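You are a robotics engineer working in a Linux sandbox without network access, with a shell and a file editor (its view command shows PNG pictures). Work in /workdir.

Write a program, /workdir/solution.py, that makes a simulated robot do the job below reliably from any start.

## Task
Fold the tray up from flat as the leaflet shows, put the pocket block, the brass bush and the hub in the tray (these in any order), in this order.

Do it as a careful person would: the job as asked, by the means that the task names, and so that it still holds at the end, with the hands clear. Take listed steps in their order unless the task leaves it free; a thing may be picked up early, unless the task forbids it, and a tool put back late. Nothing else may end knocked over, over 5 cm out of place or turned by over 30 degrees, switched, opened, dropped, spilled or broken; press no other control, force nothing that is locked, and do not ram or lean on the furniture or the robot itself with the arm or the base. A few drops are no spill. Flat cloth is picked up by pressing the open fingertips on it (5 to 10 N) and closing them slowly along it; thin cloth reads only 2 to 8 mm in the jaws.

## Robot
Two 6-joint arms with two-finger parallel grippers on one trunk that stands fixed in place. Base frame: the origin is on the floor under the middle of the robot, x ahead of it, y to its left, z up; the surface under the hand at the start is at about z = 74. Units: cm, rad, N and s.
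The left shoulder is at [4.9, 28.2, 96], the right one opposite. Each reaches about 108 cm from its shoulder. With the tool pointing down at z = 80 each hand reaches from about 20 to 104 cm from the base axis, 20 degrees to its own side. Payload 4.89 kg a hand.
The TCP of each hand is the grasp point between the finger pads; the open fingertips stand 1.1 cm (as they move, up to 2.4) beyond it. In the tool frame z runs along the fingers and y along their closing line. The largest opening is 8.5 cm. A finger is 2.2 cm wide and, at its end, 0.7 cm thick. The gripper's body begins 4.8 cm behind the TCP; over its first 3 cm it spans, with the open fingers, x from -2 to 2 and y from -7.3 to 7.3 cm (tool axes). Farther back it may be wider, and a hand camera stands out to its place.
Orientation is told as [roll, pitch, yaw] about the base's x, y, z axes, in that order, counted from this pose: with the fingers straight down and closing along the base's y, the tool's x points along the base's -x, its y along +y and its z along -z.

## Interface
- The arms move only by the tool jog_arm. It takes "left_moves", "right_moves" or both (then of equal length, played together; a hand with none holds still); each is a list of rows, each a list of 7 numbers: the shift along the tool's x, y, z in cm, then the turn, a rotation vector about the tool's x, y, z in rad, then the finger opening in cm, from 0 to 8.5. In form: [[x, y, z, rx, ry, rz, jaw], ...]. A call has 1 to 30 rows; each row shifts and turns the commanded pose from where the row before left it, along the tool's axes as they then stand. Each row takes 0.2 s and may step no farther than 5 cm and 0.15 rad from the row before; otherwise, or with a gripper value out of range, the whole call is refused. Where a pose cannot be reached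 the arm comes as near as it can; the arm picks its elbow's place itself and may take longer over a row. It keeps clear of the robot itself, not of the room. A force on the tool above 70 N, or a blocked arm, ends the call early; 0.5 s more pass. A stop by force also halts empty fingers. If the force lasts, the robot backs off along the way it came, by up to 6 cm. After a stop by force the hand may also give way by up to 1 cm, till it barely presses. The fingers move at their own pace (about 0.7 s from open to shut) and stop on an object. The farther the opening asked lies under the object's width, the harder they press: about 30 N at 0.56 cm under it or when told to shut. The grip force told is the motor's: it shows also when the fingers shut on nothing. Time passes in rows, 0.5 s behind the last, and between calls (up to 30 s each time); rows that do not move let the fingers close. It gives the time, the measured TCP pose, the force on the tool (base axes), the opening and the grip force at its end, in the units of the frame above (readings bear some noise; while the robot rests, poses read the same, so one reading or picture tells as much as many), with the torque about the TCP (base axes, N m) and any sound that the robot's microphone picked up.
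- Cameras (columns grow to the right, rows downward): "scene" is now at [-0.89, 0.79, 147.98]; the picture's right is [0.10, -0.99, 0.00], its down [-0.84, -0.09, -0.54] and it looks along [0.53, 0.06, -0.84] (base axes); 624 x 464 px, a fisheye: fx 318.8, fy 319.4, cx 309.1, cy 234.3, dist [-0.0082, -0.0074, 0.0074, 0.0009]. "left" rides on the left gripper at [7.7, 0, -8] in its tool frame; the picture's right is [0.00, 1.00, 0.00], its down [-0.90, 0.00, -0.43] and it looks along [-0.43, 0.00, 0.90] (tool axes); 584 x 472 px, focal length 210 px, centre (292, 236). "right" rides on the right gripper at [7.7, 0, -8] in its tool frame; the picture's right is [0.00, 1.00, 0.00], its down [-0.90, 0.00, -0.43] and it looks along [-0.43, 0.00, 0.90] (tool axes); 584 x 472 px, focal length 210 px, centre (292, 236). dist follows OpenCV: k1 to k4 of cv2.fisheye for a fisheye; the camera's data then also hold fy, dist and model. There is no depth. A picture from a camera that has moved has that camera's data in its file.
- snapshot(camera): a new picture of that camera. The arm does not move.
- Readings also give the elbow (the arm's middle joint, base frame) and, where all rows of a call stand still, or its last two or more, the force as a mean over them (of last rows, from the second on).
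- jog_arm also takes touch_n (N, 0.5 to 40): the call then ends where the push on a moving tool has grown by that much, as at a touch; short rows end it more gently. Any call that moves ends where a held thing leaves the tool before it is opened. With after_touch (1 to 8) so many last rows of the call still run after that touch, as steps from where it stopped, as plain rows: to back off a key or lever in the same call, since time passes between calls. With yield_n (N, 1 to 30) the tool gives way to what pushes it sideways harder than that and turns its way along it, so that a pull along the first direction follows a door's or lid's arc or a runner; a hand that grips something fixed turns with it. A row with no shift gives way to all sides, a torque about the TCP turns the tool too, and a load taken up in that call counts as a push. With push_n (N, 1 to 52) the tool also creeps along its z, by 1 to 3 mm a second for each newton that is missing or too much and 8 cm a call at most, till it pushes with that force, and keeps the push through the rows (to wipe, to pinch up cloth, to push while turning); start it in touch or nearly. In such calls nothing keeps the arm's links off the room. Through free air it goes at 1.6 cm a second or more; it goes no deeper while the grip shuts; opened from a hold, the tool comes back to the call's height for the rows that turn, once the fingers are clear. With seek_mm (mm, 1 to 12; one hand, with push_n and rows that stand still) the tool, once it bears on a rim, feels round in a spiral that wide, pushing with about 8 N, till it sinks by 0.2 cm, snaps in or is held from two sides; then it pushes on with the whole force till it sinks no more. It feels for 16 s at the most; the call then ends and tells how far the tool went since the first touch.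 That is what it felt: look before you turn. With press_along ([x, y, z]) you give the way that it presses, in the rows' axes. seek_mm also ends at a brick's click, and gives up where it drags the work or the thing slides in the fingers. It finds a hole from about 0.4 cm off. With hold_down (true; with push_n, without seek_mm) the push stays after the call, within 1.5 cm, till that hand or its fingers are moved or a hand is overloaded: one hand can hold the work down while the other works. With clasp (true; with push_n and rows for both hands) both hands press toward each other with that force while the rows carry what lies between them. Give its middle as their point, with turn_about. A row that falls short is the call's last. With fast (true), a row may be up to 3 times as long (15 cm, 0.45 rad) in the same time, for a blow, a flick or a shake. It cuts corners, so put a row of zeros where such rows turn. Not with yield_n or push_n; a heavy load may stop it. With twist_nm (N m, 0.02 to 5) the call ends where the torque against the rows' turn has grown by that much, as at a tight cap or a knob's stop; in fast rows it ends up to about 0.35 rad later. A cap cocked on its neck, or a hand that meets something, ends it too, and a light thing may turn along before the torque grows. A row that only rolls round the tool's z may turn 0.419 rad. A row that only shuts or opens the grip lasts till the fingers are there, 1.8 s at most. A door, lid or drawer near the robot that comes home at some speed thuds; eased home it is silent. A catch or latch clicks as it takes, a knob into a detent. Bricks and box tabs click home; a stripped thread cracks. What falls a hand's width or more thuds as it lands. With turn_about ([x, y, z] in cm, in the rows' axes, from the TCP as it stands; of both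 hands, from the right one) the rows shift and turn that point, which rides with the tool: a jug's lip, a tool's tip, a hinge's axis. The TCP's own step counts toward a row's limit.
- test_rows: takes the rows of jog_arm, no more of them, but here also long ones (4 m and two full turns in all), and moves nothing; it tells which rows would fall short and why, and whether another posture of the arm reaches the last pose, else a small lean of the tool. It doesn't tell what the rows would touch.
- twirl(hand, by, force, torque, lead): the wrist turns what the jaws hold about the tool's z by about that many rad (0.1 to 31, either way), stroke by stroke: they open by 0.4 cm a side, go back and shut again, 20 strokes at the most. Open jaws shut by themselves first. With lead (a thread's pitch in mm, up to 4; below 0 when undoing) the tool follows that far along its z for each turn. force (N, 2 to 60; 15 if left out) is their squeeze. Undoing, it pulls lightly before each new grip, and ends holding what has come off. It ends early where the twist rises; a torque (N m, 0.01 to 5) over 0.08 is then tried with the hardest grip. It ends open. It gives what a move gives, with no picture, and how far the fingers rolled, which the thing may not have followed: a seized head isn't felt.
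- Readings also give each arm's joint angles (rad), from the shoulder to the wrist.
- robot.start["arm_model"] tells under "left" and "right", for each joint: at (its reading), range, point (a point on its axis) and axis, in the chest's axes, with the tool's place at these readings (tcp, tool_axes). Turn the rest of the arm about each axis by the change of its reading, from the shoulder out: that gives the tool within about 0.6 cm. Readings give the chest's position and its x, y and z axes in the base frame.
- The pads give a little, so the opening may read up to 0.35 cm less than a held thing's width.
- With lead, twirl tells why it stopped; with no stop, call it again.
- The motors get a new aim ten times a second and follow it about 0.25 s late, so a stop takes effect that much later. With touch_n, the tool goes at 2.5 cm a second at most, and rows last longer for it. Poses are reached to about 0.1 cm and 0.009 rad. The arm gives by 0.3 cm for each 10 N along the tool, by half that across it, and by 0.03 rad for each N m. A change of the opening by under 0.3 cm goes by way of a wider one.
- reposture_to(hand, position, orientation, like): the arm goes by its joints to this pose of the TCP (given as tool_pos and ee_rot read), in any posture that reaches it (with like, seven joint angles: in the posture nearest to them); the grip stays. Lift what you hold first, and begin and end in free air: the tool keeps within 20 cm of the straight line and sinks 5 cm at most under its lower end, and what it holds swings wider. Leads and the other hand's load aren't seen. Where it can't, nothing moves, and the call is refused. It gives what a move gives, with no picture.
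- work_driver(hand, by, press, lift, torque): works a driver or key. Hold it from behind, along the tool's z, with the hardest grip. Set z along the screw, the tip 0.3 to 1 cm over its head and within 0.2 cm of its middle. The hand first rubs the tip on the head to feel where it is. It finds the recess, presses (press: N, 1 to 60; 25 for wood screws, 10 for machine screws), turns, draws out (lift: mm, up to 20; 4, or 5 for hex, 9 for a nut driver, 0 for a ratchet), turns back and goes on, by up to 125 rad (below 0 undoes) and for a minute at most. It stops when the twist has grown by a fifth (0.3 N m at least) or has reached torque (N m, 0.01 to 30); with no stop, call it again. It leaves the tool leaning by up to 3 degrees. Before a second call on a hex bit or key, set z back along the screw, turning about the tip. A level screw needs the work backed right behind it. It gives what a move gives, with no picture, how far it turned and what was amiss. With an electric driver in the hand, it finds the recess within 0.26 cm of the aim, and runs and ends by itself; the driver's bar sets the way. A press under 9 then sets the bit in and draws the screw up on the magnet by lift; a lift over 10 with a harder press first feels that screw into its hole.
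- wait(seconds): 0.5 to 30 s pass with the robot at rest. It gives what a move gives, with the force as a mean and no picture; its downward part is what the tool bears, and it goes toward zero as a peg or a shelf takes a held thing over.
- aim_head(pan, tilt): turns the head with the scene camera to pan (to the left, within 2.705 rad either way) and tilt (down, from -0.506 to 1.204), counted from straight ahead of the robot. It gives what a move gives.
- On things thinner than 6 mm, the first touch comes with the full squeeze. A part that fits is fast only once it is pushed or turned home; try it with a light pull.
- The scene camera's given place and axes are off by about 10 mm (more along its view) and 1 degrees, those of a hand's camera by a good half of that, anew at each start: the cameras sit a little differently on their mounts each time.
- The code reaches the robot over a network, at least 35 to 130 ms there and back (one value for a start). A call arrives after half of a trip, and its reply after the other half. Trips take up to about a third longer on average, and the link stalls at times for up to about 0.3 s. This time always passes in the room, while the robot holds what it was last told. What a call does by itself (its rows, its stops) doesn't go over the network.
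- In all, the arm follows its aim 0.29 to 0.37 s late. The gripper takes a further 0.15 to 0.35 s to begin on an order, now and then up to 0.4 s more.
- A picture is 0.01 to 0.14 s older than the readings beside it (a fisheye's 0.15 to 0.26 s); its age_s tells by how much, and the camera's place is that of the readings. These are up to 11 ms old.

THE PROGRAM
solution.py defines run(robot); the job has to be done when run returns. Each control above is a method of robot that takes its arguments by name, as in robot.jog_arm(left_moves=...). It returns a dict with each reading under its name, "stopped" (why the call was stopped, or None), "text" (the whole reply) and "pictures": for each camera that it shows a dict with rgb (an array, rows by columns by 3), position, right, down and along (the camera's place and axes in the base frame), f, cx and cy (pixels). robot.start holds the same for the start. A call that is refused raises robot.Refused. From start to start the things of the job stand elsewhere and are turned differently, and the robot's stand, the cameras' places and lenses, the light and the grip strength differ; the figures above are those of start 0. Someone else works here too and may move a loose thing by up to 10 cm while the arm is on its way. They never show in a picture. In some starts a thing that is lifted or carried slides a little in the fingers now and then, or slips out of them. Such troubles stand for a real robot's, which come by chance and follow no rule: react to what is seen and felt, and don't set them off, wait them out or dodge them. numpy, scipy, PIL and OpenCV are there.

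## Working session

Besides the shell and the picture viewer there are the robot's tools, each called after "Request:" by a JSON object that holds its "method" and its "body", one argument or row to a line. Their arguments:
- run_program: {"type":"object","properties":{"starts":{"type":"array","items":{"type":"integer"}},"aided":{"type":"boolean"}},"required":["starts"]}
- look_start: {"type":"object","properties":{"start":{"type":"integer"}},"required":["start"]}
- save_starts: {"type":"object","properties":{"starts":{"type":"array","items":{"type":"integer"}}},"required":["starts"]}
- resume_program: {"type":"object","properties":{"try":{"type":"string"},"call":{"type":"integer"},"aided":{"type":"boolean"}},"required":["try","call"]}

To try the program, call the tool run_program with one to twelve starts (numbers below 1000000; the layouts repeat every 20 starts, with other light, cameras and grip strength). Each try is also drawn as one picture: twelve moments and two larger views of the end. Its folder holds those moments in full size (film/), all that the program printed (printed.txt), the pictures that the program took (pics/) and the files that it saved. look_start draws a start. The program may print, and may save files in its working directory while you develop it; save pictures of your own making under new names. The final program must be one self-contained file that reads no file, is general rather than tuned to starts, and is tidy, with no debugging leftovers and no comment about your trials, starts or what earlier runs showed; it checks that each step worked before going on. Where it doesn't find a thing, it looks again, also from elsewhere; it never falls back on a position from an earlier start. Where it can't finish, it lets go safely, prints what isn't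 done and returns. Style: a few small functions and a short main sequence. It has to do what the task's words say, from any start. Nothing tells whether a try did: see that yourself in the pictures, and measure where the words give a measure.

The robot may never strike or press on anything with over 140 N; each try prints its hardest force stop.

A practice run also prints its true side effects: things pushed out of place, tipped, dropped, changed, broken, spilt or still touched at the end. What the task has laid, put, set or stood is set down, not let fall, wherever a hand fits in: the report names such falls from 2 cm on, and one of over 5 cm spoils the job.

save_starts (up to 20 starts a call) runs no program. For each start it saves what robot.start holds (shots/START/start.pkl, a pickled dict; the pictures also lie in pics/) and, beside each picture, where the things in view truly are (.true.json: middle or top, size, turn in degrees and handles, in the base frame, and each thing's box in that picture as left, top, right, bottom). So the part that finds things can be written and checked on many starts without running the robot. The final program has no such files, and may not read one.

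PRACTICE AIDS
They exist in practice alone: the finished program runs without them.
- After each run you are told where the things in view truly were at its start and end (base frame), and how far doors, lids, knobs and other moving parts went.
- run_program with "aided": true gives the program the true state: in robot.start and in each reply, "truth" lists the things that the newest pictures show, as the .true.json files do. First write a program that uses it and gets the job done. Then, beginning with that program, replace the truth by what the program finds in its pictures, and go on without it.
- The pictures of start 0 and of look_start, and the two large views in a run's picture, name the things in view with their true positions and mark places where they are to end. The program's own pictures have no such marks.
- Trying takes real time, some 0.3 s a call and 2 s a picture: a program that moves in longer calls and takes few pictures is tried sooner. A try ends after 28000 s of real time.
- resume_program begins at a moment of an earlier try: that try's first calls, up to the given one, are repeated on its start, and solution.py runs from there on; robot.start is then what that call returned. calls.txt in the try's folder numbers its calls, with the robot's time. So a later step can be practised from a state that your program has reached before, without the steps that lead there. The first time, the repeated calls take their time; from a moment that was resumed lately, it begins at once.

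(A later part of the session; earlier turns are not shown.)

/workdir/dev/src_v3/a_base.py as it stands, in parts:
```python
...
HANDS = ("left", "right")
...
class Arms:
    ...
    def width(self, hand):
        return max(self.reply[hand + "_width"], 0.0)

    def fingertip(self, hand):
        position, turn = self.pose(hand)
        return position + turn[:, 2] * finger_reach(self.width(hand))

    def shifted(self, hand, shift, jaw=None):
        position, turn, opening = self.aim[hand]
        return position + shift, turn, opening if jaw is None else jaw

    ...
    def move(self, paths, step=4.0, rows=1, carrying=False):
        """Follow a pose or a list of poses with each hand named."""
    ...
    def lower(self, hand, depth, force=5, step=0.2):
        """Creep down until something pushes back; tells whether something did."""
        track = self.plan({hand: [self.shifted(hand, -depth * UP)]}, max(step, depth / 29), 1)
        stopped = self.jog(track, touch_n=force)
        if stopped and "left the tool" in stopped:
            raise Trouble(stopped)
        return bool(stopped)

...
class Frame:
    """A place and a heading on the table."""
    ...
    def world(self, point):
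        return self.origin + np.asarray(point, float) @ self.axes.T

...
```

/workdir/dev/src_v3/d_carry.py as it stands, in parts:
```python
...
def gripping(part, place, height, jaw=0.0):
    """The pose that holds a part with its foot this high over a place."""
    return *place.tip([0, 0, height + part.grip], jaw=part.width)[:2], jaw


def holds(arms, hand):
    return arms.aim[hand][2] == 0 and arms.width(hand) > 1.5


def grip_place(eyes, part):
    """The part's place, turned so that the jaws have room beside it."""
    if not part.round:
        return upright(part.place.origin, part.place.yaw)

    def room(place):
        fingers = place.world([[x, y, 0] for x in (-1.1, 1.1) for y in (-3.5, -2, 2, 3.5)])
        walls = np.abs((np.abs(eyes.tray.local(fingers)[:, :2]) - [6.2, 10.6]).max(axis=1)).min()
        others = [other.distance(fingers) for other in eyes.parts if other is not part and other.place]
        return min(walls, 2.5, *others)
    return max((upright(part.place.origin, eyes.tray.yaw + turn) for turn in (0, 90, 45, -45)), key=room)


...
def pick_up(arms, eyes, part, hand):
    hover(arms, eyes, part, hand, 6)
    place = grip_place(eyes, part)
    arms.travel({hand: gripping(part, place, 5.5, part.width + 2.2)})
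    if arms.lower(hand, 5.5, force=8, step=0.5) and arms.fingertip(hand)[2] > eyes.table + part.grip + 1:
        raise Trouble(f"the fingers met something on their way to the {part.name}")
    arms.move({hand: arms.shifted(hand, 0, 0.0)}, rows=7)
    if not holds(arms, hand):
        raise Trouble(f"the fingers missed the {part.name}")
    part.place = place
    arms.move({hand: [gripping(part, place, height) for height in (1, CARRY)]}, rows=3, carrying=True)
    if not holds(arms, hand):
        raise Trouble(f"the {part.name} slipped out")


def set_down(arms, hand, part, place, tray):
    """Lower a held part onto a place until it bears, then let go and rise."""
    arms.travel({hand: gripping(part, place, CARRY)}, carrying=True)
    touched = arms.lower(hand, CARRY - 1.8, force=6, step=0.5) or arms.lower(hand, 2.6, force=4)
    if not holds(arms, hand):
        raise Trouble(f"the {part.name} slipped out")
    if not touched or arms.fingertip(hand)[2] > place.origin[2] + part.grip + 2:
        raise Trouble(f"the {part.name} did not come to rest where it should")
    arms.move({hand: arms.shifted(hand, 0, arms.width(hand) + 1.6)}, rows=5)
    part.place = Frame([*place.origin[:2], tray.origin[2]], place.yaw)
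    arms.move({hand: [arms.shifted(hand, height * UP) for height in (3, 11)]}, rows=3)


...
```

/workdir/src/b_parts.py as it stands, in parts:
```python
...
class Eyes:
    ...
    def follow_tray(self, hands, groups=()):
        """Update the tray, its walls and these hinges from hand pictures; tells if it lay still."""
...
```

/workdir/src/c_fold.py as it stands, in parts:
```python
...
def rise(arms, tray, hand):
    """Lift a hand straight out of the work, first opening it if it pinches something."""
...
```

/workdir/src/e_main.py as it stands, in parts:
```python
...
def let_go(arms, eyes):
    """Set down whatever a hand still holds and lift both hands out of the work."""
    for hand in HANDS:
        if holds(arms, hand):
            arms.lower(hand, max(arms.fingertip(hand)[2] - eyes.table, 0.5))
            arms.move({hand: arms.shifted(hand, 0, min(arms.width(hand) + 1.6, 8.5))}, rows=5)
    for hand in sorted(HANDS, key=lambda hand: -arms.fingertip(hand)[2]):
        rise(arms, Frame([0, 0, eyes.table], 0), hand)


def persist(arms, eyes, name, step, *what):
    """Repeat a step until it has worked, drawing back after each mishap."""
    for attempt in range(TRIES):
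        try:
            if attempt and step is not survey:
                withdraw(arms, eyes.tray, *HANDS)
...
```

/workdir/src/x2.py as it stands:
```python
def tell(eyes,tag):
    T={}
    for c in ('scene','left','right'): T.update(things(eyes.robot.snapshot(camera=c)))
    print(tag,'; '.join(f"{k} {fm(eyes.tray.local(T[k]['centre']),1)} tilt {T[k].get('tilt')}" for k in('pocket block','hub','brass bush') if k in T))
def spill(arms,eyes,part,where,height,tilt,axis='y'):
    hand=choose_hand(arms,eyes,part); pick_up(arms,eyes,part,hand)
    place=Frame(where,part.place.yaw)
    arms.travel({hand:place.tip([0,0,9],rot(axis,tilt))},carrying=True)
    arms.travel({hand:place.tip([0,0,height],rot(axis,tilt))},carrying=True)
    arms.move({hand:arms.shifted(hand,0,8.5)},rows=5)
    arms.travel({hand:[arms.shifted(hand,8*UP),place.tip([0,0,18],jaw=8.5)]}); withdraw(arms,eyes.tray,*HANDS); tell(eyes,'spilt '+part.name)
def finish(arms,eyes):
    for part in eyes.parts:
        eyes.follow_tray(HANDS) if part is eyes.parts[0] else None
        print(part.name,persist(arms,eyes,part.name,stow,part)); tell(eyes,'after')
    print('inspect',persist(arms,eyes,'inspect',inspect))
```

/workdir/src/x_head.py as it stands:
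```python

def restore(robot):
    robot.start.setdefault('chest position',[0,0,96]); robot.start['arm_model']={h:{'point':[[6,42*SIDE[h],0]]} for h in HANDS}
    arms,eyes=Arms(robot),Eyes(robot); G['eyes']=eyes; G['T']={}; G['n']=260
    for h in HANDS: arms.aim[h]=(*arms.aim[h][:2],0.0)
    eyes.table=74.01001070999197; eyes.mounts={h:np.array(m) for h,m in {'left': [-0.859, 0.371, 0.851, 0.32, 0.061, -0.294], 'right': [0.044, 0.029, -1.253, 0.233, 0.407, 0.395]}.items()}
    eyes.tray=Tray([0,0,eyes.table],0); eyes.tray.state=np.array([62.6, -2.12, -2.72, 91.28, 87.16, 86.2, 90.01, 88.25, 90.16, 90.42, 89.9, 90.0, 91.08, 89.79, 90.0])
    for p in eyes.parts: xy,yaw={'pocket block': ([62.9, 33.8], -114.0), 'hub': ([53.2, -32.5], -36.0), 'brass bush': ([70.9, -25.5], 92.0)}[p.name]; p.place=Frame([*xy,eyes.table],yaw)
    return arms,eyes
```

```bash
cd /workdir && python - <<'E'
def sub(p,*pairs):
    s=open(p).read()
    for a,b in pairs:
        assert s.count(a)==1,(p,a,s.count(a)); s=s.replace(a,b)
    open(p,'w').write(s)
sub('src/d_carry.py',('gripping(part, place, 5.5, part.width + 2.2)','gripping(part, place, 5.5, 2 * part.half[1] + 2)'),
    ('for y in (-3.5, -2, 2, 3.5)]','for y in (-4, -2, 2, 4)]'))
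sub('src/e_main.py',('''    for hand in HANDS:
        if holds(arms, hand):
            arms.lower(hand, max(arms.fingertip(hand)[2] - eyes.table, 0.5))
            arms.move({hand: arms.shifted(hand, 0, min(arms.width(hand) + 1.6, 8.5))}, rows=5)
    for hand in sorted(HANDS, key=lambda hand: -arms.fingertip(hand)[2]):
        rise(arms, Frame([0, 0, eyes.table], 0), hand)
''','''    for hand in sorted(HANDS, key=lambda hand: -arms.fingertip(hand)[2]):
        try:
            if holds(arms, hand):
                arms.lower(hand, max(arms.fingertip(hand)[2] - eyes.table, 0.5))
                loosen(arms, hand)
            rise(arms, Frame([0, 0, eyes.table], 0), hand)
        except Trouble as trouble:
            print(f"letting go with the {hand} hand: {trouble}")
'''))
sub('src/d_carry.py',('''    arms.move({hand: arms.shifted(hand, 0, arms.width(hand) + 1.6)}, rows=5)
''','''    loosen(arms, hand)
'''),('''def grip_place(''','''def loosen(arms, hand):
    arms.move({hand: arms.shifted(hand, 0, min(arms.width(hand) + 1.6, 8.5))}, rows=5)


def grip_place('''))
E
cat > src/x3.py <<'E'
def _run(robot):
    arms,eyes=restore(robot); block,hub,bush=eyes.parts; tray=eyes.tray
    eyes.follow_tray(HANDS)
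    spill(arms,eyes,bush,tray.world([-1,-3,0]),9,25,'x')
    spill(arms,eyes,block,tray.world([0,15.5,0]),9,30,'x')
    spill(arms,eyes,hub,tray.world([-3,-14.5,0]),9,35,'x')
    finish(arms,eyes)
E
dev/build.sh z_log.py x_head.py x2.py x3.py
```

```text
1306 ../solution.py
```

Request:
{"method": "resume_program", "body": {
  "try": "044_start56",
  "call": 260,
  "aided": true
}}

```text
start 56: the simulator could not run this start; take another
```

```bash
cd /workdir && cat dev/build.sh && ls src dev && wc -l src/*.py
```

```text
#!/bin/bash
cd /workdir/src; cat a_base.py b_see.py b_parts.py c_fold.py d_carry.py e_main.py "$@" > ../solution.py; python -m py_compile ../solution.py && wc -l ../solution.py; python -m pyflakes ../solution.py 2>/dev/null
dev:
build.sh
c1.py
c2.py
data.py
e1.py
fold1.py
fold2.py
fold3.py
lib0.py
lib1.py
mont.py
p0.py
p1.py
p2.py
p3.py
resume_head.py
show.py
src_v1
src_v2
src_v3
truths.py
tucks.py
v1.py
v2.py
v3.py
v4.py
vt.py

src:
a_base.py
b_parts.py
b_see.py
c_fold.py
d_carry.py
e_main.py
t1.py
t2.py
x1.py
x2.py
x3.py
x_exp.py
x_head.py
z_aid.py
z_log.py
  204 src/a_base.py
  141 src/b_parts.py
  308 src/b_see.py
  214 src/c_fold.py
  154 src/d_carry.py
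  199 src/e_main.py
   43 src/t1.py
   12 src/t2.py
   17 src/x1.py
   16 src/x2.py
    7 src/x3.py
   20 src/x_exp.py
   10 src/x_head.py
   33 src/z_aid.py
   53 src/z_log.py
 1431 total
```

```bash
cd /workdir && cat src/a_base.py src/b_see.py
```

```text
"""Fold a one-piece card tray up from flat, then put a block, a bush and a hub in it.

Lengths are in cm and angles in degrees. The tray's frame lies on the table under the middle
of its floor: X points away from the robot, Y along the tray to the left, Z up.
"""
import cv2
import numpy as np
from scipy.optimize import least_squares
from scipy.spatial.transform import Rotation

HANDS = ("left", "right")
SIDE = {"left": 1, "right": -1}
OTHER = {"left": "right", "right": "left"}
DOWN = np.diag([-1.0, 1.0, -1.0])
UP = np.array([0.0, 0.0, 1.0])
LEVEL = np.eye(3)
HALF_FINGER = 1.1
TABLE = 74.0  # about; the true height is felt
CLEAR = 15.0  # fingertip height for looking and for travel
TRIES = 4


class Trouble(Exception):
    """A step did not go as it should."""


def sind(angle):
    return np.sin(np.radians(angle))


def cosd(angle):
    return np.cos(np.radians(angle))


def rot(axis, angle):
    return Rotation.from_euler(axis, angle, degrees=True).as_matrix()


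def finger_reach(jaw):
    """How far the fingertips stand beyond the TCP at this opening."""
    return np.interp(jaw, [0, 2.07, 4, 5.46, 7.06, 8.5], [2.38, 2.40, 2.25, 2.01, 1.61, 1.08])


def between(*keys, n=5):
    """n even steps from each key to the next."""
    keys = np.array(keys, float)
    return [a + (b - a) * i / n for a, b in zip(keys, keys[1:]) for i in range(1, n + 1)]


# ---------------------------------------------------------------- the arms

class Arms:
    """Drives the hands through poses (position, rotation, opening) given in the base frame."""

    def __init__(self, robot):
        self.robot = robot
        self.reply = robot.start
        self.aim = {hand: (*self.pose(hand), min(self.width(hand), 8.5)) for hand in HANDS}
        self.base = {hand: np.add(robot.start["chest position"], robot.start["arm_model"][hand]["point"][0])
                     for hand in HANDS}
        self.clicks = 0

    def pose(self, hand):
        turn = Rotation.from_euler("xyz", self.reply[hand + "_ee_rot"]).as_matrix()
        return np.array(self.reply[hand + "_tool_pos"], float), turn @ DOWN

    def force(self, hand):
        return np.array(self.reply[hand + "_ft_force"], float)

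    def width(self, hand):
        return max(self.reply[hand + "_width"], 0.0)

    def fingertip(self, hand):
        position, turn = self.pose(hand)
        return position + turn[:, 2] * finger_reach(self.width(hand))

    def shifted(self, hand, shift, jaw=None):
        position, turn, opening = self.aim[hand]
        return position + shift, turn, opening if jaw is None else jaw

    def within_reach(self, hand, pose):
        """The pose, leaned about the fingertips toward the arm's base if the arm is too short."""
        position, turn, jaw = pose
        tip = position + turn[:, 2] * finger_reach(jaw)
        axis = np.cross(UP, self.base[hand] - tip)
        tilt = Rotation.from_rotvec(axis / np.linalg.norm(axis) * 0.5, degrees=True).as_matrix()
        for _ in range(60):
            x, y, z = position - 24.2 * turn[:, 2] - self.base[hand]  # the wrist
            if np.hypot(np.sqrt(max(x * x + y * y - 13.3 ** 2, 0)) - 10, z) < 79.5:
                break
            turn = tilt @ turn
            position = tip - turn[:, 2] * finger_reach(jaw)
        return position, turn, jaw

    def routes(self, paths):
        """Each hand's pose or list of poses as a list of poses that it can reach."""
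        return {hand: [self.within_reach(hand, pose) for pose in (path if isinstance(path, list) else [path])]
                for hand, path in paths.items()}

    def plan(self, paths, step, rows):
        """Cut the hands' paths into equally many short steps."""
        track = {hand: [self.aim[hand]] for hand in paths}
        for k in range(max(map(len, paths.values()))):
            legs = {}
            for hand, path in paths.items():
                start, goal = track[hand][-1], path[min(k, len(path) - 1)]
                legs[hand] = (start, goal[0] - start[0],
                              Rotation.from_matrix(start[1].T @ goal[1]).as_rotvec(), goal[2])
            n = int(np.ceil(max(max(np.linalg.norm(shift) / step, np.linalg.norm(turn) / 0.14, rows)
                                for _, shift, turn, _ in legs.values())))
            for hand, (start, shift, turn, jaw) in legs.items():
                track[hand] += [(start[0] + shift * i / n,
                                 start[1] @ Rotation.from_rotvec(turn * i / n).as_matrix(), jaw)
                                for i in range(1, n + 1)]
        return {hand: poses[1:] for hand, poses in track.items()}

    def jog(self, track, **options):
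        """One call through these short steps; returns why it stopped early, if it did."""
        moves = {}
        for hand, poses in track.items():
            moves[hand + "_moves"] = [
                [*map(float, a[1].T @ (b[0] - a[0])),
                 *map(float, Rotation.from_matrix(a[1].T @ b[1]).as_rotvec()), float(b[2])]
                for a, b in zip([self.aim[hand]] + poses, poses)]
        try:
            self.reply = self.robot.jog_arm(**moves, **options)
        except self.robot.Refused as refusal:
            raise Trouble(str(refusal)) from refusal
        self.clicks += sum(line.count("click") for line in self.reply["text"].splitlines()
                           if line.startswith("heard"))
        self.aim.update({hand: poses[-1] for hand, poses in track.items()})
        for hand in HANDS:
            if self.reply["stopped"] or f"{hand} hand out of reach" in self.reply["text"]:
                self.aim[hand] = (*self.pose(hand), self.aim[hand][2])
        return self.reply["stopped"]

    def move(self, paths, step=4.0, rows=1, carrying=False):
        """Follow a pose or a list of poses with each hand named."""
        idle = {hand: [self.aim[hand]] for hand in HANDS if hand not in paths}
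        track = self.plan(self.routes(paths), step, rows)
        stops = 0
        while any(track.values()):
            stopped = self.jog({hand: poses[:30] for hand, poses in track.items()})
            if not stopped:
                track = {hand: poses[30:] for hand, poses in track.items()}
                continue
            stops += 1
            if carrying or "left the tool" not in stopped or stops > 4:
                raise Trouble(stopped)
            # Card sliding out between the fingers ends a call too, and a hand that holds the
            # tray down loses its pressure by that: restore it and carry on from the same row.
            row = int(stopped.split("row")[1].split()[0])
            rest = {hand: poses[min(row, len(poses)) - 1:] for hand, poses in track.items()}
            track = self.plan({**idle, **rest}, step, 1)

    def travel(self, paths, carrying=False):
        """Move through free air, then take out what error the last pose was reached with."""
        paths = self.routes(paths)
        for slack in (0.6, 2.0):
            self.move({hand: path + path[-1:] for hand, path in paths.items()}, carrying=carrying)
            for hand in paths:
                self.aim[hand] = (self.pose(hand)[0], *self.aim[hand][1:])
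            paths = {hand: path[-1:] for hand, path in paths.items()
                     if np.linalg.norm(self.aim[hand][0] - path[-1][0]) > slack}
            if not paths:
                return
        raise Trouble("a hand did not get where it was sent")

    def lower(self, hand, depth, force=5, step=0.2):
        """Creep down until something pushes back; tells whether something did."""
        track = self.plan({hand: [self.shifted(hand, -depth * UP)]}, max(step, depth / 29), 1)
        stopped = self.jog(track, touch_n=force)
        if stopped and "left the tool" in stopped:
            raise Trouble(stopped)
        return bool(stopped)

    def lean_on(self, hand, wanted):
        """Adjust a hand that is in contact until it feels the wanted force."""
        for _ in range(2):
            error = np.clip((self.force(hand) - wanted) / [40, 40, 24], -1, 1)
            self.move({hand: [self.shifted(hand, error)] * 4})


class Frame:
    """A place and a heading on the table."""

    def __init__(self, origin, yaw):
        self.origin, self.yaw = np.array(origin, float), yaw

    @property
    def axes(self):
        return rot("z", self.yaw)

    def world(self, point):
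        return self.origin + np.asarray(point, float) @ self.axes.T

    def local(self, point):
        return (np.asarray(point, float) - self.origin) @ self.axes

    def tip(self, point, turn=LEVEL, jaw=0.0, spot=(0, 0)):
        """The pose that puts a spot (tool x, y) of the fingertips' end at a point."""
        turn = self.axes @ turn @ DOWN
        return self.world(point) - turn @ [*spot, finger_reach(jaw)], turn, jaw


# ---------------------------------------------------------------- seeing

TABLE_COLOUR = np.array([100.0, 120.0, 146.0])
CARD = 0.3  # thickness
STAGES = {  # angles at which the hinges of a group may come to rest
    "wall": [[0], [20], [45], [78], [90]],
    "ear": [[0], [40], [88]],
    "outer": [[0, 0, 0], [0, 0, 22], [12, 0, 45], [25, 0, 22], [48, 2, 22], [52, 28, 22], [52, 55, 22],
              [52, 55, 64], [90, 90, 90]]}
WALLS = [[("wall", d)] for d in (-1, 1)]
EARS = {hand: [[("ear", d, s)] for d in (-1, 1)] for hand, s in SIDE.items()}
ENDS = {hand: [[("outer", s), ("top", s), ("inner", s)]] for hand, s in SIDE.items()}
ALL_GROUPS = WALLS + sum(EARS.values(), []) + sum(ENDS.values(), [])


class View:
    """A picture with its camera, its colours balanced on the table top."""

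    def __init__(self, picture, table, mount=np.zeros(6)):
        self.picture, self.mount, self.shape = picture, mount, picture["rgb"].shape[:2]
        self.axes = np.array([picture[name] for name in ("right", "down", "along")], float).T
        self.focal = np.array([picture["f"], picture.get("fy", picture["f"])])
        self.centre = np.array([picture["cx"], picture["cy"]])
        self.fisheye = np.array(picture["dist"], float) if "dist" in picture else None
        rgb = cv2.GaussianBlur(picture["rgb"].astype(np.float32), (0, 0), 0.7)
        self.rgb = rgb * (TABLE_COLOUR / self.table_colour(rgb, table)).astype(np.float32)
        red, green, blue = np.moveaxis(np.log(self.rgb + 8), 2, 0)
        self.warmth, self.yellowness = red - blue, 2 * green - red - blue
        self.light = self.rgb.mean(axis=2) / TABLE_COLOUR.mean()
        self.table = (self.warmth < -0.17) & (self.light > 0.35)
        self.card = (self.warmth > 0.17) & (self.light > 0.2)

    def table_colour(self, rgb, table):
        """The bluest widespread colour where the picture shows the work area."""
        row, column = np.mgrid[0:self.shape[0]:4, 0:self.shape[1]:4].reshape(2, -1)
        x, y, _ = self.ground(np.column_stack([column, row]), table).T
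        colours = rgb[row, column][(np.abs(x - 65) < 35) & (np.abs(y) < 65)] + 1
        colours = colours[colours.mean(axis=1) > 55]
        if len(colours) < 100:
            return TABLE_COLOUR
        warmth = np.log(colours[:, 0] / colours[:, 2])
        return np.median(colours[np.abs(warmth - np.percentile(warmth, 10)) < 0.08], axis=0)

    def place(self, mount=None):
        """The camera's position and axes, corrected for how it really sits on its mount."""
        mount = self.mount if mount is None else mount
        return (self.picture["position"] + self.axes @ mount[:3],
                self.axes @ cv2.Rodrigues(np.radians(mount[3:]))[0])

    def project(self, points, mount=None):
        position, axes = self.place(mount)
        seen = (points - position) @ axes
        flat = seen[:, :2] / np.maximum(seen[:, 2:], 0.5)
        if self.fisheye is not None:
            flat = cv2.fisheye.distortPoints(flat[None], np.eye(3), self.fisheye)[0]
        return flat * self.focal + self.centre

    def ground(self, pixels, height):
        """Where the rays through these pixels reach that height."""
        flat = (np.array(pixels, float).reshape(-1, 2) - self.centre) / self.focal
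        if self.fisheye is not None:
            flat = cv2.fisheye.undistortPoints(flat[None], np.eye(3), self.fisheye)[0]
        position, axes = self.place()
        rays = np.column_stack([flat, np.ones(len(flat))]) @ axes.T
        return position + rays * ((height - position[2]) / np.minimum(rays[:, 2], -0.05))[:, None]

    def shows(self, pixels, margin=1):
        return ((pixels > margin) & (pixels < np.array(self.shape[::-1]) - 1 - margin)).all(axis=1)

    def sample(self, image, points):
        """An image's values at these points, and zero where they are out of the picture."""
        pixels = self.project(points)
        column, row = (pixels * self.shows(pixels)[:, None]).round().astype(int).T
        return image[row, column] * self.shows(pixels)

    def paint(self, solids):
        """The silhouette of some convex solids, each given by its corners."""
        mask = np.zeros(self.shape, np.uint8)
        pixels = np.clip(self.project(np.vstack(solids)), -3000, 3000)
        for corners in np.split(pixels, np.cumsum([len(solid) for solid in solids])[:-1]):
            cv2.fillConvexPoly(mask, cv2.convexHull(np.round(corners * 16).astype(np.int32)), 1, shift=4)
        return mask


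def climb(score, start, steps, halvings):
    """Raise a score by trying steps of shrinking size along each coordinate."""
    best, top = np.array(start, float), score(np.array(start, float))
    for size in 0.5 ** np.arange(halvings + 1):
        for _ in range(12):
            tries = [best + sign * size * step for step in np.diag(steps) for sign in (-1, 1)]
            scores = [score(point) for point in tries]
            if max(scores) <= top:
                break
            best, top = tries[int(np.argmax(scores))], max(scores)
    return best, top


def long_axis(shape):
    """The heading of a shape's longer side, from its moments."""
    return np.degrees(np.arctan2(2 * shape["mu11"], shape["mu20"] - shape["mu02"])) / 2


def slab(outline, flip=(1, 1)):
    return np.array([[x * flip[0], y * flip[1], z] for x, y in outline for z in (0, CARD)])


def strip(near, far):
    """A panel across the tray's end, from (half width, Y) to (half width, Y)."""
    return [(near[0], near[1]), (far[0], far[1]), (-far[0], far[1]), (-near[0], near[1])]


def blank():
    """The panels as they lie flat, each with the hinges (name, axis, point) that carry it."""
    panels = [(slab(strip((6.17, -10.85), (6.17, 10.85))), [])]
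    ear = [(6.46, 10.5), (11.02, 10.5), (10.77, 13.87), (9.5, 16.3), (6.46, 16.3)]
    for d in (-1, 1):
        wall = (("wall", d), [0, -d, 0], [6.17 * d, 0, CARD / 2])
        panels.append((slab([(6.17, -10.5), (11.2, -10.5), (11.2, 10.5), (6.17, 10.5)], (d, 1)), [wall]))
        panels += [(slab(ear, (d, s)), [(("ear", d, s), [s, 0, 0], [0, 10.5 * s, CARD / 2]), wall])
                   for s in (-1, 1)]
    for s in (-1, 1):
        hinges = []
        for name, near, far in (("outer", (6.31, 10.85), (6.31, 16.06)), ("top", (5.88, 15.95), (5.88, 16.6)),
                                ("inner", (5.88, 16.6), (5.61, 21.55))):
            hinges = [((name, s), [s, 0, 0], [0, near[1] * s, CARD / 2])] + hinges
            panels.append((slab(strip(near, far), (1, s)), hinges))
    return panels


class Tray(Frame):
    """Where the tray lies and how far each of its hinges is folded."""
    PANELS = blank()
    HINGES = [hinges[0][0] for _, hinges in PANELS[1:]]

    def __init__(self, origin, yaw):
        super().__init__(origin, yaw)
        self.angle = dict.fromkeys(self.HINGES, 0.0)

    @property
    def state(self):
        return np.array([*self.origin[:2], self.yaw, *self.angle.values()])

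    @state.setter
    def state(self, state):
        self.origin[:2], self.yaw = state[:2], state[2]
        self.angle.update(zip(self.HINGES, state[3:]))

    def solids(self, state):
        angle = dict(zip(self.HINGES, np.radians(state[3:])))
        axes = cv2.Rodrigues(UP * np.radians(state[2]))[0]
        solids = []
        for corners, hinges in self.PANELS:
            for name, axis, point in hinges:
                corners = (corners - point) @ cv2.Rodrigues(np.multiply(axis, angle[name]))[0].T + point
            solids.append(corners @ axes.T + [state[0], state[1], self.origin[2]])
        return solids

    def match(self, views):
        """A score of states: the card that their silhouette covers, less the table that it covers."""
        evidence = [view.card.astype(np.float32) - view.table for view in views]

        def score(state):
            solids = self.solids(state)
            return sum(cv2.sumElems(image * view.paint(solids))[0] for image, view in zip(evidence, views))
        return score

    def slide(self, views, far=False):
        """Shift and turn the model onto the card in some pictures, from nearby or from farther off."""
        match, angles = self.match(views), self.state[3:]

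        def score(place):
            return match([*place, *angles])
        shifts = np.arange(-9, 10, 3) if far else [0]
        start = max((self.state[:3] + [x, y, 0] for x in shifts for y in shifts), key=score)
        self.state = [*climb(score, start, (2, 2, 6), 3)[0], *angles]

    def recognise(self, views, groups):
        """Give each of these groups of hinges its best fitting stage, unless it fits as well as it is."""
        score = self.match(views)
        for hinges in groups:
            stages = STAGES[hinges[0][0]]
            states = np.tile(self.state, (len(stages) + 1, 1))
            states[1:, [3 + self.HINGES.index(hinge) for hinge in hinges]] = stages
            scores = np.array([score(state) for state in states])
            scores[0] += 40
            self.state = states[np.argmax(scores)]

    def covers(self, point, margin=0.0):
        """Whether a point is over the tray's floor, that far inside its edges."""
        return bool((np.abs(self.local(point)[:2]) < np.array([6.0, 10.0]) - margin).all())


def outline(view, solids, reach):
    """Find the card's edge against the table near the silhouette of the solids.

    Returns, for each sample of the silhouette where it is found, the two corners that the sample
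    lies between, its share of the way, the edge's pixel and its normal; then the number of
    samples at which the picture shows only card or only table.
    """
    mask, pixels = view.paint(solids), view.project(np.vstack(solids))
    samples, first = [], 0
    for solid in solids:
        corners = pixels[first:first + len(solid)]
        hull = first + cv2.convexHull(corners.astype(np.float32), returnPoints=False).ravel()
        for a, b in zip(hull, np.roll(hull, -1)):
            n = int(min(np.linalg.norm(pixels[b] - pixels[a]), 600) / 4)
            samples += [(a, b, (i + 0.5) / n) for i in range(n if n > 1 else 0)]
        first += len(solid)
    a, b, share = np.array(samples).T
    a, b, share = a.astype(int), b.astype(int), share[:, None]
    points = view.project(np.vstack(solids)[a] * (1 - share) + np.vstack(solids)[b] * share)
    normals = (pixels[b] - pixels[a]) @ [[0, -1], [1, 0]]
    normals /= np.linalg.norm(normals, axis=1, keepdims=True)
    lines = (points[:, None] + normals[:, None] * np.arange(-reach - 3, reach + 4)[:, None]).astype(np.float32)

    def along(image):
        return cv2.remap(image.astype(np.float32), lines[..., 0], lines[..., 1], cv2.INTER_LINEAR)

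    free = (along(mask)[:, reach + 5:reach + 9].max(axis=1) < 0.5) & view.shows(points, reach + 3)
    card, table = along(view.card) > 0.5, along(view.table) > 0.5
    redness = along(view.rgb[..., 0] - view.rgb[..., 2])
    drop = redness[:, 1:-5] + redness[:, 2:-4] - redness[:, 4:-2] - redness[:, 5:-1]
    valid = card[:, :-6] & table[:, 6:]
    best = np.clip(np.argmax(drop * valid, axis=1), 1, 2 * reach - 1)
    rows = np.arange(len(best))
    before, peak, after = (drop[rows, best + k] for k in (-1, 0, 1))
    offset = best - reach + np.clip((after - before) / np.maximum(4 * peak - 2 * before - 2 * after, 1), -1, 1)
    found = free & valid[rows, best]
    missed = np.count_nonzero(free & ~found & (card.all(axis=1) | table.all(axis=1)))
    edges = points + normals * offset[:, None]
    return [values[found] for values in (a, b, share, edges, normals)], missed


def misfit(view, corners, samples, mount=None):
    """How many pixels the model's silhouette lies outside the edge that was found."""
    a, b, share, edges, normals = samples
    points = view.project(corners[a] * (1 - share) + corners[b] * share, mount)
    return ((points - edges) * normals).sum(axis=1)


def agreement(tray, views):
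    """The share of the tray's visible outline that lies where the pictures show it."""
    solids, good, total = tray.solids(tray.state), 0, 0
    for view in views:
        samples, missed = outline(view, solids, 3)
        good += np.count_nonzero(np.abs(misfit(view, np.vstack(solids), samples)) < 1.8)
        total += len(samples[0]) + missed
    return good / max(total, 80)


def fit_tray(tray, views):
    """Refine the tray's state on the edges in some pictures; returns how well they then agree."""
    start = tray.state
    settled = (start[3:] < 3) | (start[3:] > 84)
    doubt = np.array([1.0, 1.0, 2.0, *np.where(settled, 1.0, 5.0)])
    for reach in (10, 5, 3):
        found = [(view, outline(view, tray.solids(tray.state), reach)[0]) for view in views]

        def errors(state):
            corners = np.vstack(tray.solids(state))
            pixels = [0.5 * misfit(view, corners, samples) for view, samples in found]
            return np.concatenate(pixels + [(state - start) / doubt])
        tray.state = least_squares(errors, tray.state, loss="soft_l1", f_scale=0.5, x_scale=doubt, max_nfev=8).x
    return agreement(tray, views)


def calibrate(tray, views):
    """Fit the flat blank's place and each hand camera's mount to pictures from several sides."""
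    doubt = np.array([3, 3, 3] + 2 * [0.6, 0.6, 0.6, 0.7, 0.7, 0.7])
    start = np.concatenate([tray.state[:3], np.zeros(12)])
    values, flat = start, np.zeros(len(tray.HINGES))

    def mounts(values):
        return dict(zip(HANDS, values[3:].reshape(2, 6)))

    for reach in (24, 12, 5, 3):
        solids = tray.solids([*values[:3], *flat])
        found = [(hand, view, outline(view, solids, reach)[0]) for hand, view in views]

        def errors(values):
            corners = np.vstack(tray.solids([*values[:3], *flat]))
            pixels = [misfit(view, corners, samples, mounts(values)[hand]) for hand, view, samples in found]
            return np.concatenate(pixels + [(values - start) / doubt])
        values = least_squares(errors, values, loss="soft_l1", x_scale=doubt, max_nfev=12).x
        for hand, view in views:
            view.mount = mounts(values)[hand]
    tray.state = [*values[:3], *flat]
    return mounts(values)


def find_blank(view, table):
    """The flat blank, if the picture shows all of it."""
    labels = cv2.connectedComponents(view.card.astype(np.uint8))[1]
    best = None
    for label in np.flatnonzero(np.bincount(labels.ravel()) > 800)[1:]:
        rim = max(cv2.findContours((labels == label).astype(np.uint8), cv2.RETR_EXTERNAL,
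                                   cv2.CHAIN_APPROX_NONE)[0], key=len)
        shape = cv2.moments(view.ground(rim, table)[:, :2].astype(np.float32))
        if not 500 < shape["m00"] < 1100:
            continue
        tray = Tray([shape["m10"] / shape["m00"], shape["m01"] / shape["m00"], table], long_axis(shape) % 180 - 90)
        tray.slide([view])
        filled = tray.match([view])(tray.state) / view.paint(tray.solids(tray.state)).sum()
        if filled > (best[0] if best else 0.75):
            best = filled, tray
```

```bash
cd /workdir && cat src/b_parts.py src/c_fold.py
```

```text
def drum(radius, low, high):
    return np.array([[radius * cosd(a), radius * sind(a), z] for a in range(0, 360, 24) for z in (low, high)])


def grown(mask, size=3):
    return cv2.dilate(mask.astype(np.uint8), np.ones((size, size), np.uint8))


def solid(mask):
    """A mask without its specks and thin lines."""
    return cv2.morphologyEx(mask.astype(np.uint8), cv2.MORPH_OPEN, np.ones((3, 3), np.uint8))


class Part:
    """A loose part: what a camera sees of it, how it is held, and where it goes in the tray."""

    def __init__(self, name, solids, colour, half, width, grip, berth):
        self.name, self.solids, self.colour = name, solids, colour
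        self.half, self.width, self.grip, self.berth = np.array(half), width, grip, berth
        self.round = half[0] == half[1]
        self.place = None

    def silhouette(self, view, place):
        return view.paint([place.world(solid) for solid in self.solids])

    def distance(self, points, place=None):
        """How near these points come to the part's footprint."""
        local = np.abs((place or self.place).local(points)[:, :2])
        if self.round:
            return np.linalg.norm(local, axis=1).min() - self.half[0]
        return np.linalg.norm(np.maximum(local - self.half, 0), axis=1).min()

    def candidates(self, view, table):
        """Blobs of the part's colour on the table or on card, as (how well its shape fits, place)."""
        mask = self.colour(view).astype(np.uint8)
        level = table + np.vstack(self.solids)[:, 2].mean()
        for rim in cv2.findContours(mask, cv2.RETR_LIST, cv2.CHAIN_APPROX_NONE)[0]:
            hole = cv2.contourArea(rim, oriented=True) > 0
            if hole or len(rim) < 16 or not view.shows(rim[:, 0]).all():
                continue
            hull = cv2.convexHull(rim)
            shape = cv2.moments(view.ground(hull, level)[:, :2].astype(np.float32))
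            if not 3 < shape["m00"] < 90:
                continue
            start = [shape["m10"] / shape["m00"], shape["m01"] / shape["m00"], long_axis(shape)]
            blob = cv2.fillConvexPoly(np.zeros_like(mask), hull, 1)
            around = grown(blob, 11) > grown(blob, 5)

            def overlap(state):
                model = self.silhouette(view, Frame([*state[:2], table], state[2]))
                return cv2.countNonZero(model & blob) / cv2.countNonZero(model | blob)
            if np.hypot(*start[:2]) < 105 and (view.table | view.card)[around].mean() > 0.6 and overlap(start) > 0.4:
                (x, y, yaw), fit = climb(overlap, start, (0.4, 0.4, 0 if self.round else 4), 2)
                yield fit * cv2.contourArea(rim) / cv2.contourArea(hull), Frame([x, y, table], yaw)

    def spot(self, view, table, least=0.78):
        """Update the part's place if the picture shows it; the farther from its last, the clearer."""
        def worth(candidate):
            fit, place = candidate
            moved = np.linalg.norm(place.origin - self.place.origin) if self.place else 0
            return fit - 0.02 * max(moved - 12, 0)
        best = max(self.candidates(view, table), key=worth, default=None)
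        if best is None or worth(best) < least:
            return False
        self.place = best[1]
        return True


def loose_parts():
    def bright(view):
        return solid(view.light > np.where(np.abs(view.warmth) < 0.13, 0.85, 1.15)) & (np.abs(view.warmth) < 0.25)

    def dark(view):
        return grown(solid((view.light < np.where(view.warmth > -0.17, 0.75, 0.5)) & (view.warmth < 0.17)))

    def golden(view):
        return grown((view.yellowness > 0.22) | ((view.light > 1.7) & (view.yellowness > 0.03)))

    block_top = np.array([[x, y, 2.2] for x in (-4, 4) for y in (-2.4, 2.4)])
    return [Part("pocket block", [block_top], bright, half=(4.0, 2.4), width=4.8, grip=0.5, berth=(0, 4.3)),
            Part("hub", [drum(2.7, 0, 0.8), drum(1.45, 0, 2.6)], dark,
                 half=(2.7, 2.7), width=2.9, grip=1.2, berth=(-2.2, -4.3)),
            Part("brass bush", [drum(1.9, 0, 0.3), drum(1.5, 0, 3.2)], golden,
                 half=(1.9, 1.9), width=3.0, grip=0.8, berth=(3.1, -4.3))]


class Eyes:
    """Takes the pictures, and keeps the places of the tray and the parts up to date."""

    def __init__(self, robot):
        self.robot, self.table, self.mounts = robot, TABLE, {}
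        self.tray, self.parts = None, loose_parts()

    def view(self, camera):
        picture = self.robot.snapshot(camera=camera)["pictures"][camera]
        return View(picture, self.table, self.mounts.get(camera, np.zeros(6)))

    def scan(self):
        """Pictures from the head as it turns this way and that."""
        for pan, tilt in ((0, 0.9), (0.45, 0.9), (-0.45, 0.9), (0, 1.15)):
            self.robot.aim_head(pan=pan, tilt=tilt)
            yield self.view("scene")

    def spot_parts(self, view):
        for part in self.parts:
            part.spot(view, self.table)

    def follow_tray(self, hands, groups=()):
        """Update the tray, its walls and these hinges from hand pictures; tells if it lay still."""
        tray, before, fits = self.tray, self.tray.state, []
        views = [self.view(hand) for hand in hands]
        groups = [*groups, *WALLS]
        for guide, hinges in ((None, groups), (None, []), ("hands", []), ("hands", groups), ("head", ALL_GROUPS)):
            best = max(fits, default=[0])[0]
            if best > (0.85 if guide == "head" else 0.95):
                break
            tray.state = before
            if guide:
                tray.slide(views if guide == "hands" else [self.view("scene")], far=True)
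                tray.recognise(views, hinges)
                tray.slide(views)
            tray.recognise(views, hinges)
            fits.append((fit_tray(tray, views), list(tray.state)))
        best, state = max(fits)
        tray.state = state if best > 0.8 else before
        if best <= 0.8:
            raise Trouble("the tray cannot be made out")
        for view in views:
            self.spot_parts(view)
        return bool((np.abs(tray.state - before)[:3] < (1, 1, 4)).all())

    def check_tray(self, hand, groups=(), pinned=False):
        """The same from one hand's picture, while the other hand counts on the tray lying still."""
        before = self.tray.state
        if not self.follow_tray([hand], groups):
            self.tray.state = before
            raise Trouble("the tray was moved")
        if pinned:
            self.tray.state = [*before[:3], *self.tray.state[3:]]


# ---------------------------------------------------------------- folding moves

def crosswise(hand):
    """The tool turned to close across the tray, its camera toward the hand's own end."""
    return rot("z", -90 * SIDE[hand])


def post(tray, hand):
    """Where a hand waits and looks down on its half of the tray."""
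    return tray.tip([3, 12 * SIDE[hand], CLEAR])


def parked(tray, hand):
    """Where a hand is out of the other's way and out of the head's view of the tray."""
    return Frame([50, tray.origin[1] + 36 * SIDE[hand], tray.origin[2]], 0).tip([0, 0, 22], jaw=8.5)


def rise(arms, tray, hand):
    """Lift a hand straight out of the work, first opening it if it pinches something."""
    if 0.4 < arms.width(hand) < 4 and arms.aim[hand][2] < 4:
        arms.move({hand: arms.shifted(hand, 0, 4.5)}, rows=5)
    lift = CLEAR - 3 - tray.local(arms.fingertip(hand))[2]
    if lift > 0:
        arms.move({hand: [arms.shifted(hand, UP * min(lift, 2.5)), arms.shifted(hand, UP * lift)]}, rows=2)


def withdraw(arms, tray, *hands):
    for hand in hands:
        rise(arms, tray, hand)
    arms.travel({hand: post(tray, hand) for hand in hands})


def hold_floor(arms, eyes, hand, spot, brace=(0, 0), load=30):
    """Pin the floor to the table with shut fingers that lean out of the other hand's way."""
    tray, s = eyes.tray, SIDE[hand]
    turn, corner = rot("x", -28 * s), (0, 0.5 * s)
    if tray.angle["outer", s] > 70:  # only the gripper's narrow side clears an upright end wall
        turn, corner, spot = rot("x", -10 * s) @ crosswise(hand), (HALF_FINGER, 0), (0, 5 * s)

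    def at(z):
        return tray.tip([*spot, z], turn, spot=corner)
    arms.travel({hand: at(9)})
    eyes.check_tray(OTHER[hand])
    arms.travel({hand: at(1.5)})
    arms.move({hand: at(-0.5)}, rows=5)
    arms.lean_on(hand, tray.axes @ [-brace[0], -brace[1], load])
    eyes.check_tray(OTHER[hand])


def on_ears(tray, hand, z, jaw=6.5):
    """The pose with a fingertip over each of the two folded ears at the hand's end."""
    return tray.tip([0, 10.7 * SIDE[hand], z], crosswise(hand), jaw)


def hold_ears(arms, eyes, hand):
    """Press lightly on the ears at the hand's end, which stands both walls upright."""
    tray = eyes.tray
    arms.travel({hand: on_ears(tray, hand, 9, 8.5)})
    eyes.check_tray(OTHER[hand])
    arms.travel({hand: on_ears(tray, hand, 6.2, 8.5)})
    arms.move({hand: [on_ears(tray, hand, *key)
                      for key in ((5.2, 8.5), (4.95, 7.8), (4.7, 7.1), (4.45, 6.4), (4.35, 5.8))]}, rows=3)
    arms.move({hand: on_ears(tray, hand, 4.5)}, rows=4)
    eyes.check_tray(OTHER[hand])


def prise(arms, hand, at, outward, length, push, angle):
    """Lift a flat panel by friction on its edge; it stays up far enough for a fingertip.

    at(u, z) is the pose with the finger's face u outside the hinge and its tip at height z.
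    """
    skim = 0.07  # a fingertip that drags on the table chatters
    arms.travel({hand: [at(length + 0.7, z) for z in (11, 1.0)]})
    for force in (push, push + 1, push + 2):
        arms.travel({hand: at(length + 0.7, 0.2)})
        u = length - force / 35
        arms.move({hand: [at(length + 0.5, skim), at(length + 0.1, skim), at(u, skim)]}, rows=3)
        u += np.clip((arms.force(hand) @ outward - force) / 28, -0.4, 0.4)
        arms.move({hand: at(u, skim)}, rows=2)
        arms.move({hand: [at(u * cosd(a), (u + 0.15) * sind(a)) for a in np.linspace(0, angle, 6)[1:]]})
        bearing = arms.force(hand) @ (outward * cosd(angle) + UP * sind(angle))
        back = [at(length * cosd(a) + 0.5, length * sind(a)) for a in (angle - 8, angle - 20)]
        arms.move({hand: back + [at(length + 0.5, 1.5), at(length + 0.45, 0.65)]})
        if bearing > 1.5:
            return


def fold_wall(arms, tray, hand, d):
    """Fold the front (d = -1) or back (d = 1) wall far past upright, as it springs back."""
    def at(u, z, y=0):
        return tray.tip([d * (6.17 + u), y * SIDE[hand], z], spot=(HALF_FINGER * d, 0))

    def behind(angle, y):
        return at(3.9 * cosd(angle), 3.9 * sind(angle), y)

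    if tray.angle["wall", d] < 15:
        prise(arms, hand, at, d * tray.axes[:, 0], 5.05, 15, 50)
    else:
        arms.travel({hand: [at(5.7, 11), at(5.7, 0.65)]})
    arms.move({hand: [at(5.05 * cosd(a) + 0.15 * sind(a) - 0.25, 5.05 * sind(a) - 1.1)
                      for a in range(20, 86, 5)]})
    arms.move({hand: [behind(a, np.interp(a, [90, 115], [0, 6])) for a in np.linspace(90, 134, 12)]})
    arms.robot.wait(seconds=10)
    arms.move({hand: [behind(a, 6) for a in range(134, 59, -10)] + [at(2.5, 9, 6)]})


def fold_ear(arms, tray, hand, d):
    """Sweep the front or back ear at the hand's end into the tray, again well past square."""
    s = SIDE[hand]

    def behind(angle, z=1.5):
        along = np.array([-d * sind(angle), s * cosd(angle)])
        ahead = np.array([-d * cosd(angle), -s * sind(angle)])
        finger = 0.15 + np.abs(ahead) @ [HALF_FINGER, 0.65]
        return tray.tip([*([6.6 * d, 10.5 * s] + 4 * along - finger * ahead), z])

    arms.travel({hand: [tray.tip([10 * d, 14.3 * s, z]) for z in (8, 1.5)]})
    arms.move({hand: [behind(a) for a in np.linspace(-10, 150, 24)]}, step=0.9)
    arms.robot.wait(seconds=10)
    arms.move({hand: [behind(a) for a in np.linspace(150, 55, 10)] + [behind(55, 8)]})


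def on_flap(outer, top, inner, r, off=0.15):
    """The point (outward from the floor's end, up) at r along the end flap's inner wall.

    outer and top are the angles of the first two hinges, inner is the inner wall's own slope,
    and off is the distance from its middle toward the side that fingers push on.
    """
    return np.array([5.1 * cosd(outer) + 0.65 * cosd(outer + top) + r * cosd(inner) + off * sind(inner),
                     5.1 * sind(outer) + 0.65 * sind(outer + top) + r * sind(inner) - off * cosd(inner) + 0.15])


def stand_flap(arms, tray, hand):
    """Raise the end flap against the ears; let go, it stays about half way up."""
    s = SIDE[hand]

    def at(u, z):
        return tray.tip([0, s * (16.6 + u), z], crosswise(hand), spot=(-HALF_FINGER, 0))

    def under(outer, top, inner):
        u, z = (on_flap(outer, top, inner, 4.8) - [0.15, 1.2] if inner < 90
                else on_flap(outer, top, inner, 3.6, 0.05))
        return at(u - 5.75, z)

    if tray.angle["inner", s] + 2 * tray.angle["outer", s] < 15:
        prise(arms, hand, at, s * tray.axes[:, 1], 4.9, 13, 58)
    else:
        arms.travel({hand: [at(5.7, 11), at(5.7, 0.65)]})
    keys = [(0, 0, 24), (8, 5, 52), (45, 5, 90), (90, 8, 133)]
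    arms.move({hand: [under(*key) for key in between(*keys)]}, rows=2)
    arms.robot.wait(seconds=10)
    arms.move({hand: [under(*key) for key in between(keys[3], keys[2])] + [at(0, 8)]})


def crease_flap(arms, tray, hand):
    """Roll the flap over the ears, pressing close to its top strip so that this hinge gives."""
    s = SIDE[hand]

    def at(point, lean=0):
        turn = rot("x", -s * lean) @ crosswise(hand)
        return tray.tip([0, s * (10.85 + point[0]), point[1]], turn, spot=(-HALF_FINGER, 0))

    def on(outer, top, inner, lean=0, push=0):
        return at(on_flap(outer, top, inner, 1.2, 0.15 - push), lean)

    keys = [(40, 3, 65, 22, 0), (65, 5, 93, 10, 0), (90, 8, 124, 0, 0.1),
            (90, 25, 150, 0, 0.35), (90, 50, 180, 0, 0.4)]
    arms.travel({hand: [at([9.5, 13]), at([9.5, 7], 10), at([7.5, 6], 22)]})
    arms.move({hand: [on(*key) for key in [keys[0]] + between(*keys)]})
    for top, depth, lean in ((70, 0.5, 0), (90, 0.7, 0), (100, 0.7, -10)):
        arms.move({hand: at(on_flap(90, top, 180 - lean, 1.2) - [0, depth], lean)}, rows=4)
    arms.robot.wait(seconds=3)
    arms.move({hand: [on(89, 90, 200), on(80, 65, 175), on(60, 50, 145), at([3, 9])]}, rows=2)


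def astride(tray, hand, u, z, jaw):
    """The pose astride the end wall, with the inner finger's face u outside the floor's end."""
    s = SIDE[hand]
    return tray.tip([0, s * (10.85 + u), z], jaw=jaw, spot=(0, -s * jaw / 2))


def hook_flap(arms, tray, hand):
    """Hook the inner wall down into the tray with one finger, the other behind the outer wall."""
    keys = [(40, 50, 115), (55, 55, 140), (85, 80, 200)]
    arms.travel({hand: astride(tray, hand, 2, 11, 6.5)})
    arms.move({hand: [astride(tray, hand, *on_flap(*key, 3.4), 6.5) for key in [keys[0]] + between(*keys)]})
    u, z = on_flap(90, 80, 203, 3.4)
    arms.move({hand: [astride(tray, hand, u, z, jaw) for jaw in (5.8, 5.0, 0.2 - u)]}, rows=2)
    for u, z in ((-3.45, 3.5), (-2.95, 2.8), (-2.9, 1.7), (-2.9, 0.7)):
        arms.move({hand: astride(tray, hand, u, z, 0.15 - u)}, rows=3)


def pinch_flap(arms, tray, hand):
    """Pinch the inner wall to the outer one and draw it down, so that its tabs dip into the slots."""
    for u, z in ((-2.3, 0.8), (-1.7, 0.9), (-1.2, 0.95), (-0.7, 0.95)):
        arms.move({hand: astride(tray, hand, u, z, 0.15 - u)}, rows=3)
    arms.move({hand: arms.shifted(hand, 0, 0.0)}, rows=4)
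    arms.move({hand: arms.shifted(hand, 0, 0.75)}, rows=4)
    arms.move({hand: arms.shifted(hand, -0.9 * UP)}, rows=5)
    arms.move({hand: [arms.shifted(hand, 0.4 * UP, 1.3), arms.shifted(hand, 0.9 * UP, 4.0),
                      arms.shifted(hand, 9 * UP, 4.0)]}, rows=4)


def seat_flap(arms, tray, hand):
    """Press the end wall's top to drive its tabs into the slots; returns how high it then stands."""
    def at(z):
        return tray.tip([0, 10.3 * SIDE[hand], z], crosswise(hand))
    arms.travel({hand: [at(9), at(6.2)]})
    arms.move({hand: [at(z) for z in (5.2, 4.9, 4.6, 4.3, 4.0)]}, rows=3)
    height = tray.local(arms.fingertip(hand))[2] if arms.force(hand)[2] > 20 else np.inf
    arms.move({hand: at(9)}, rows=3)
    return height
```

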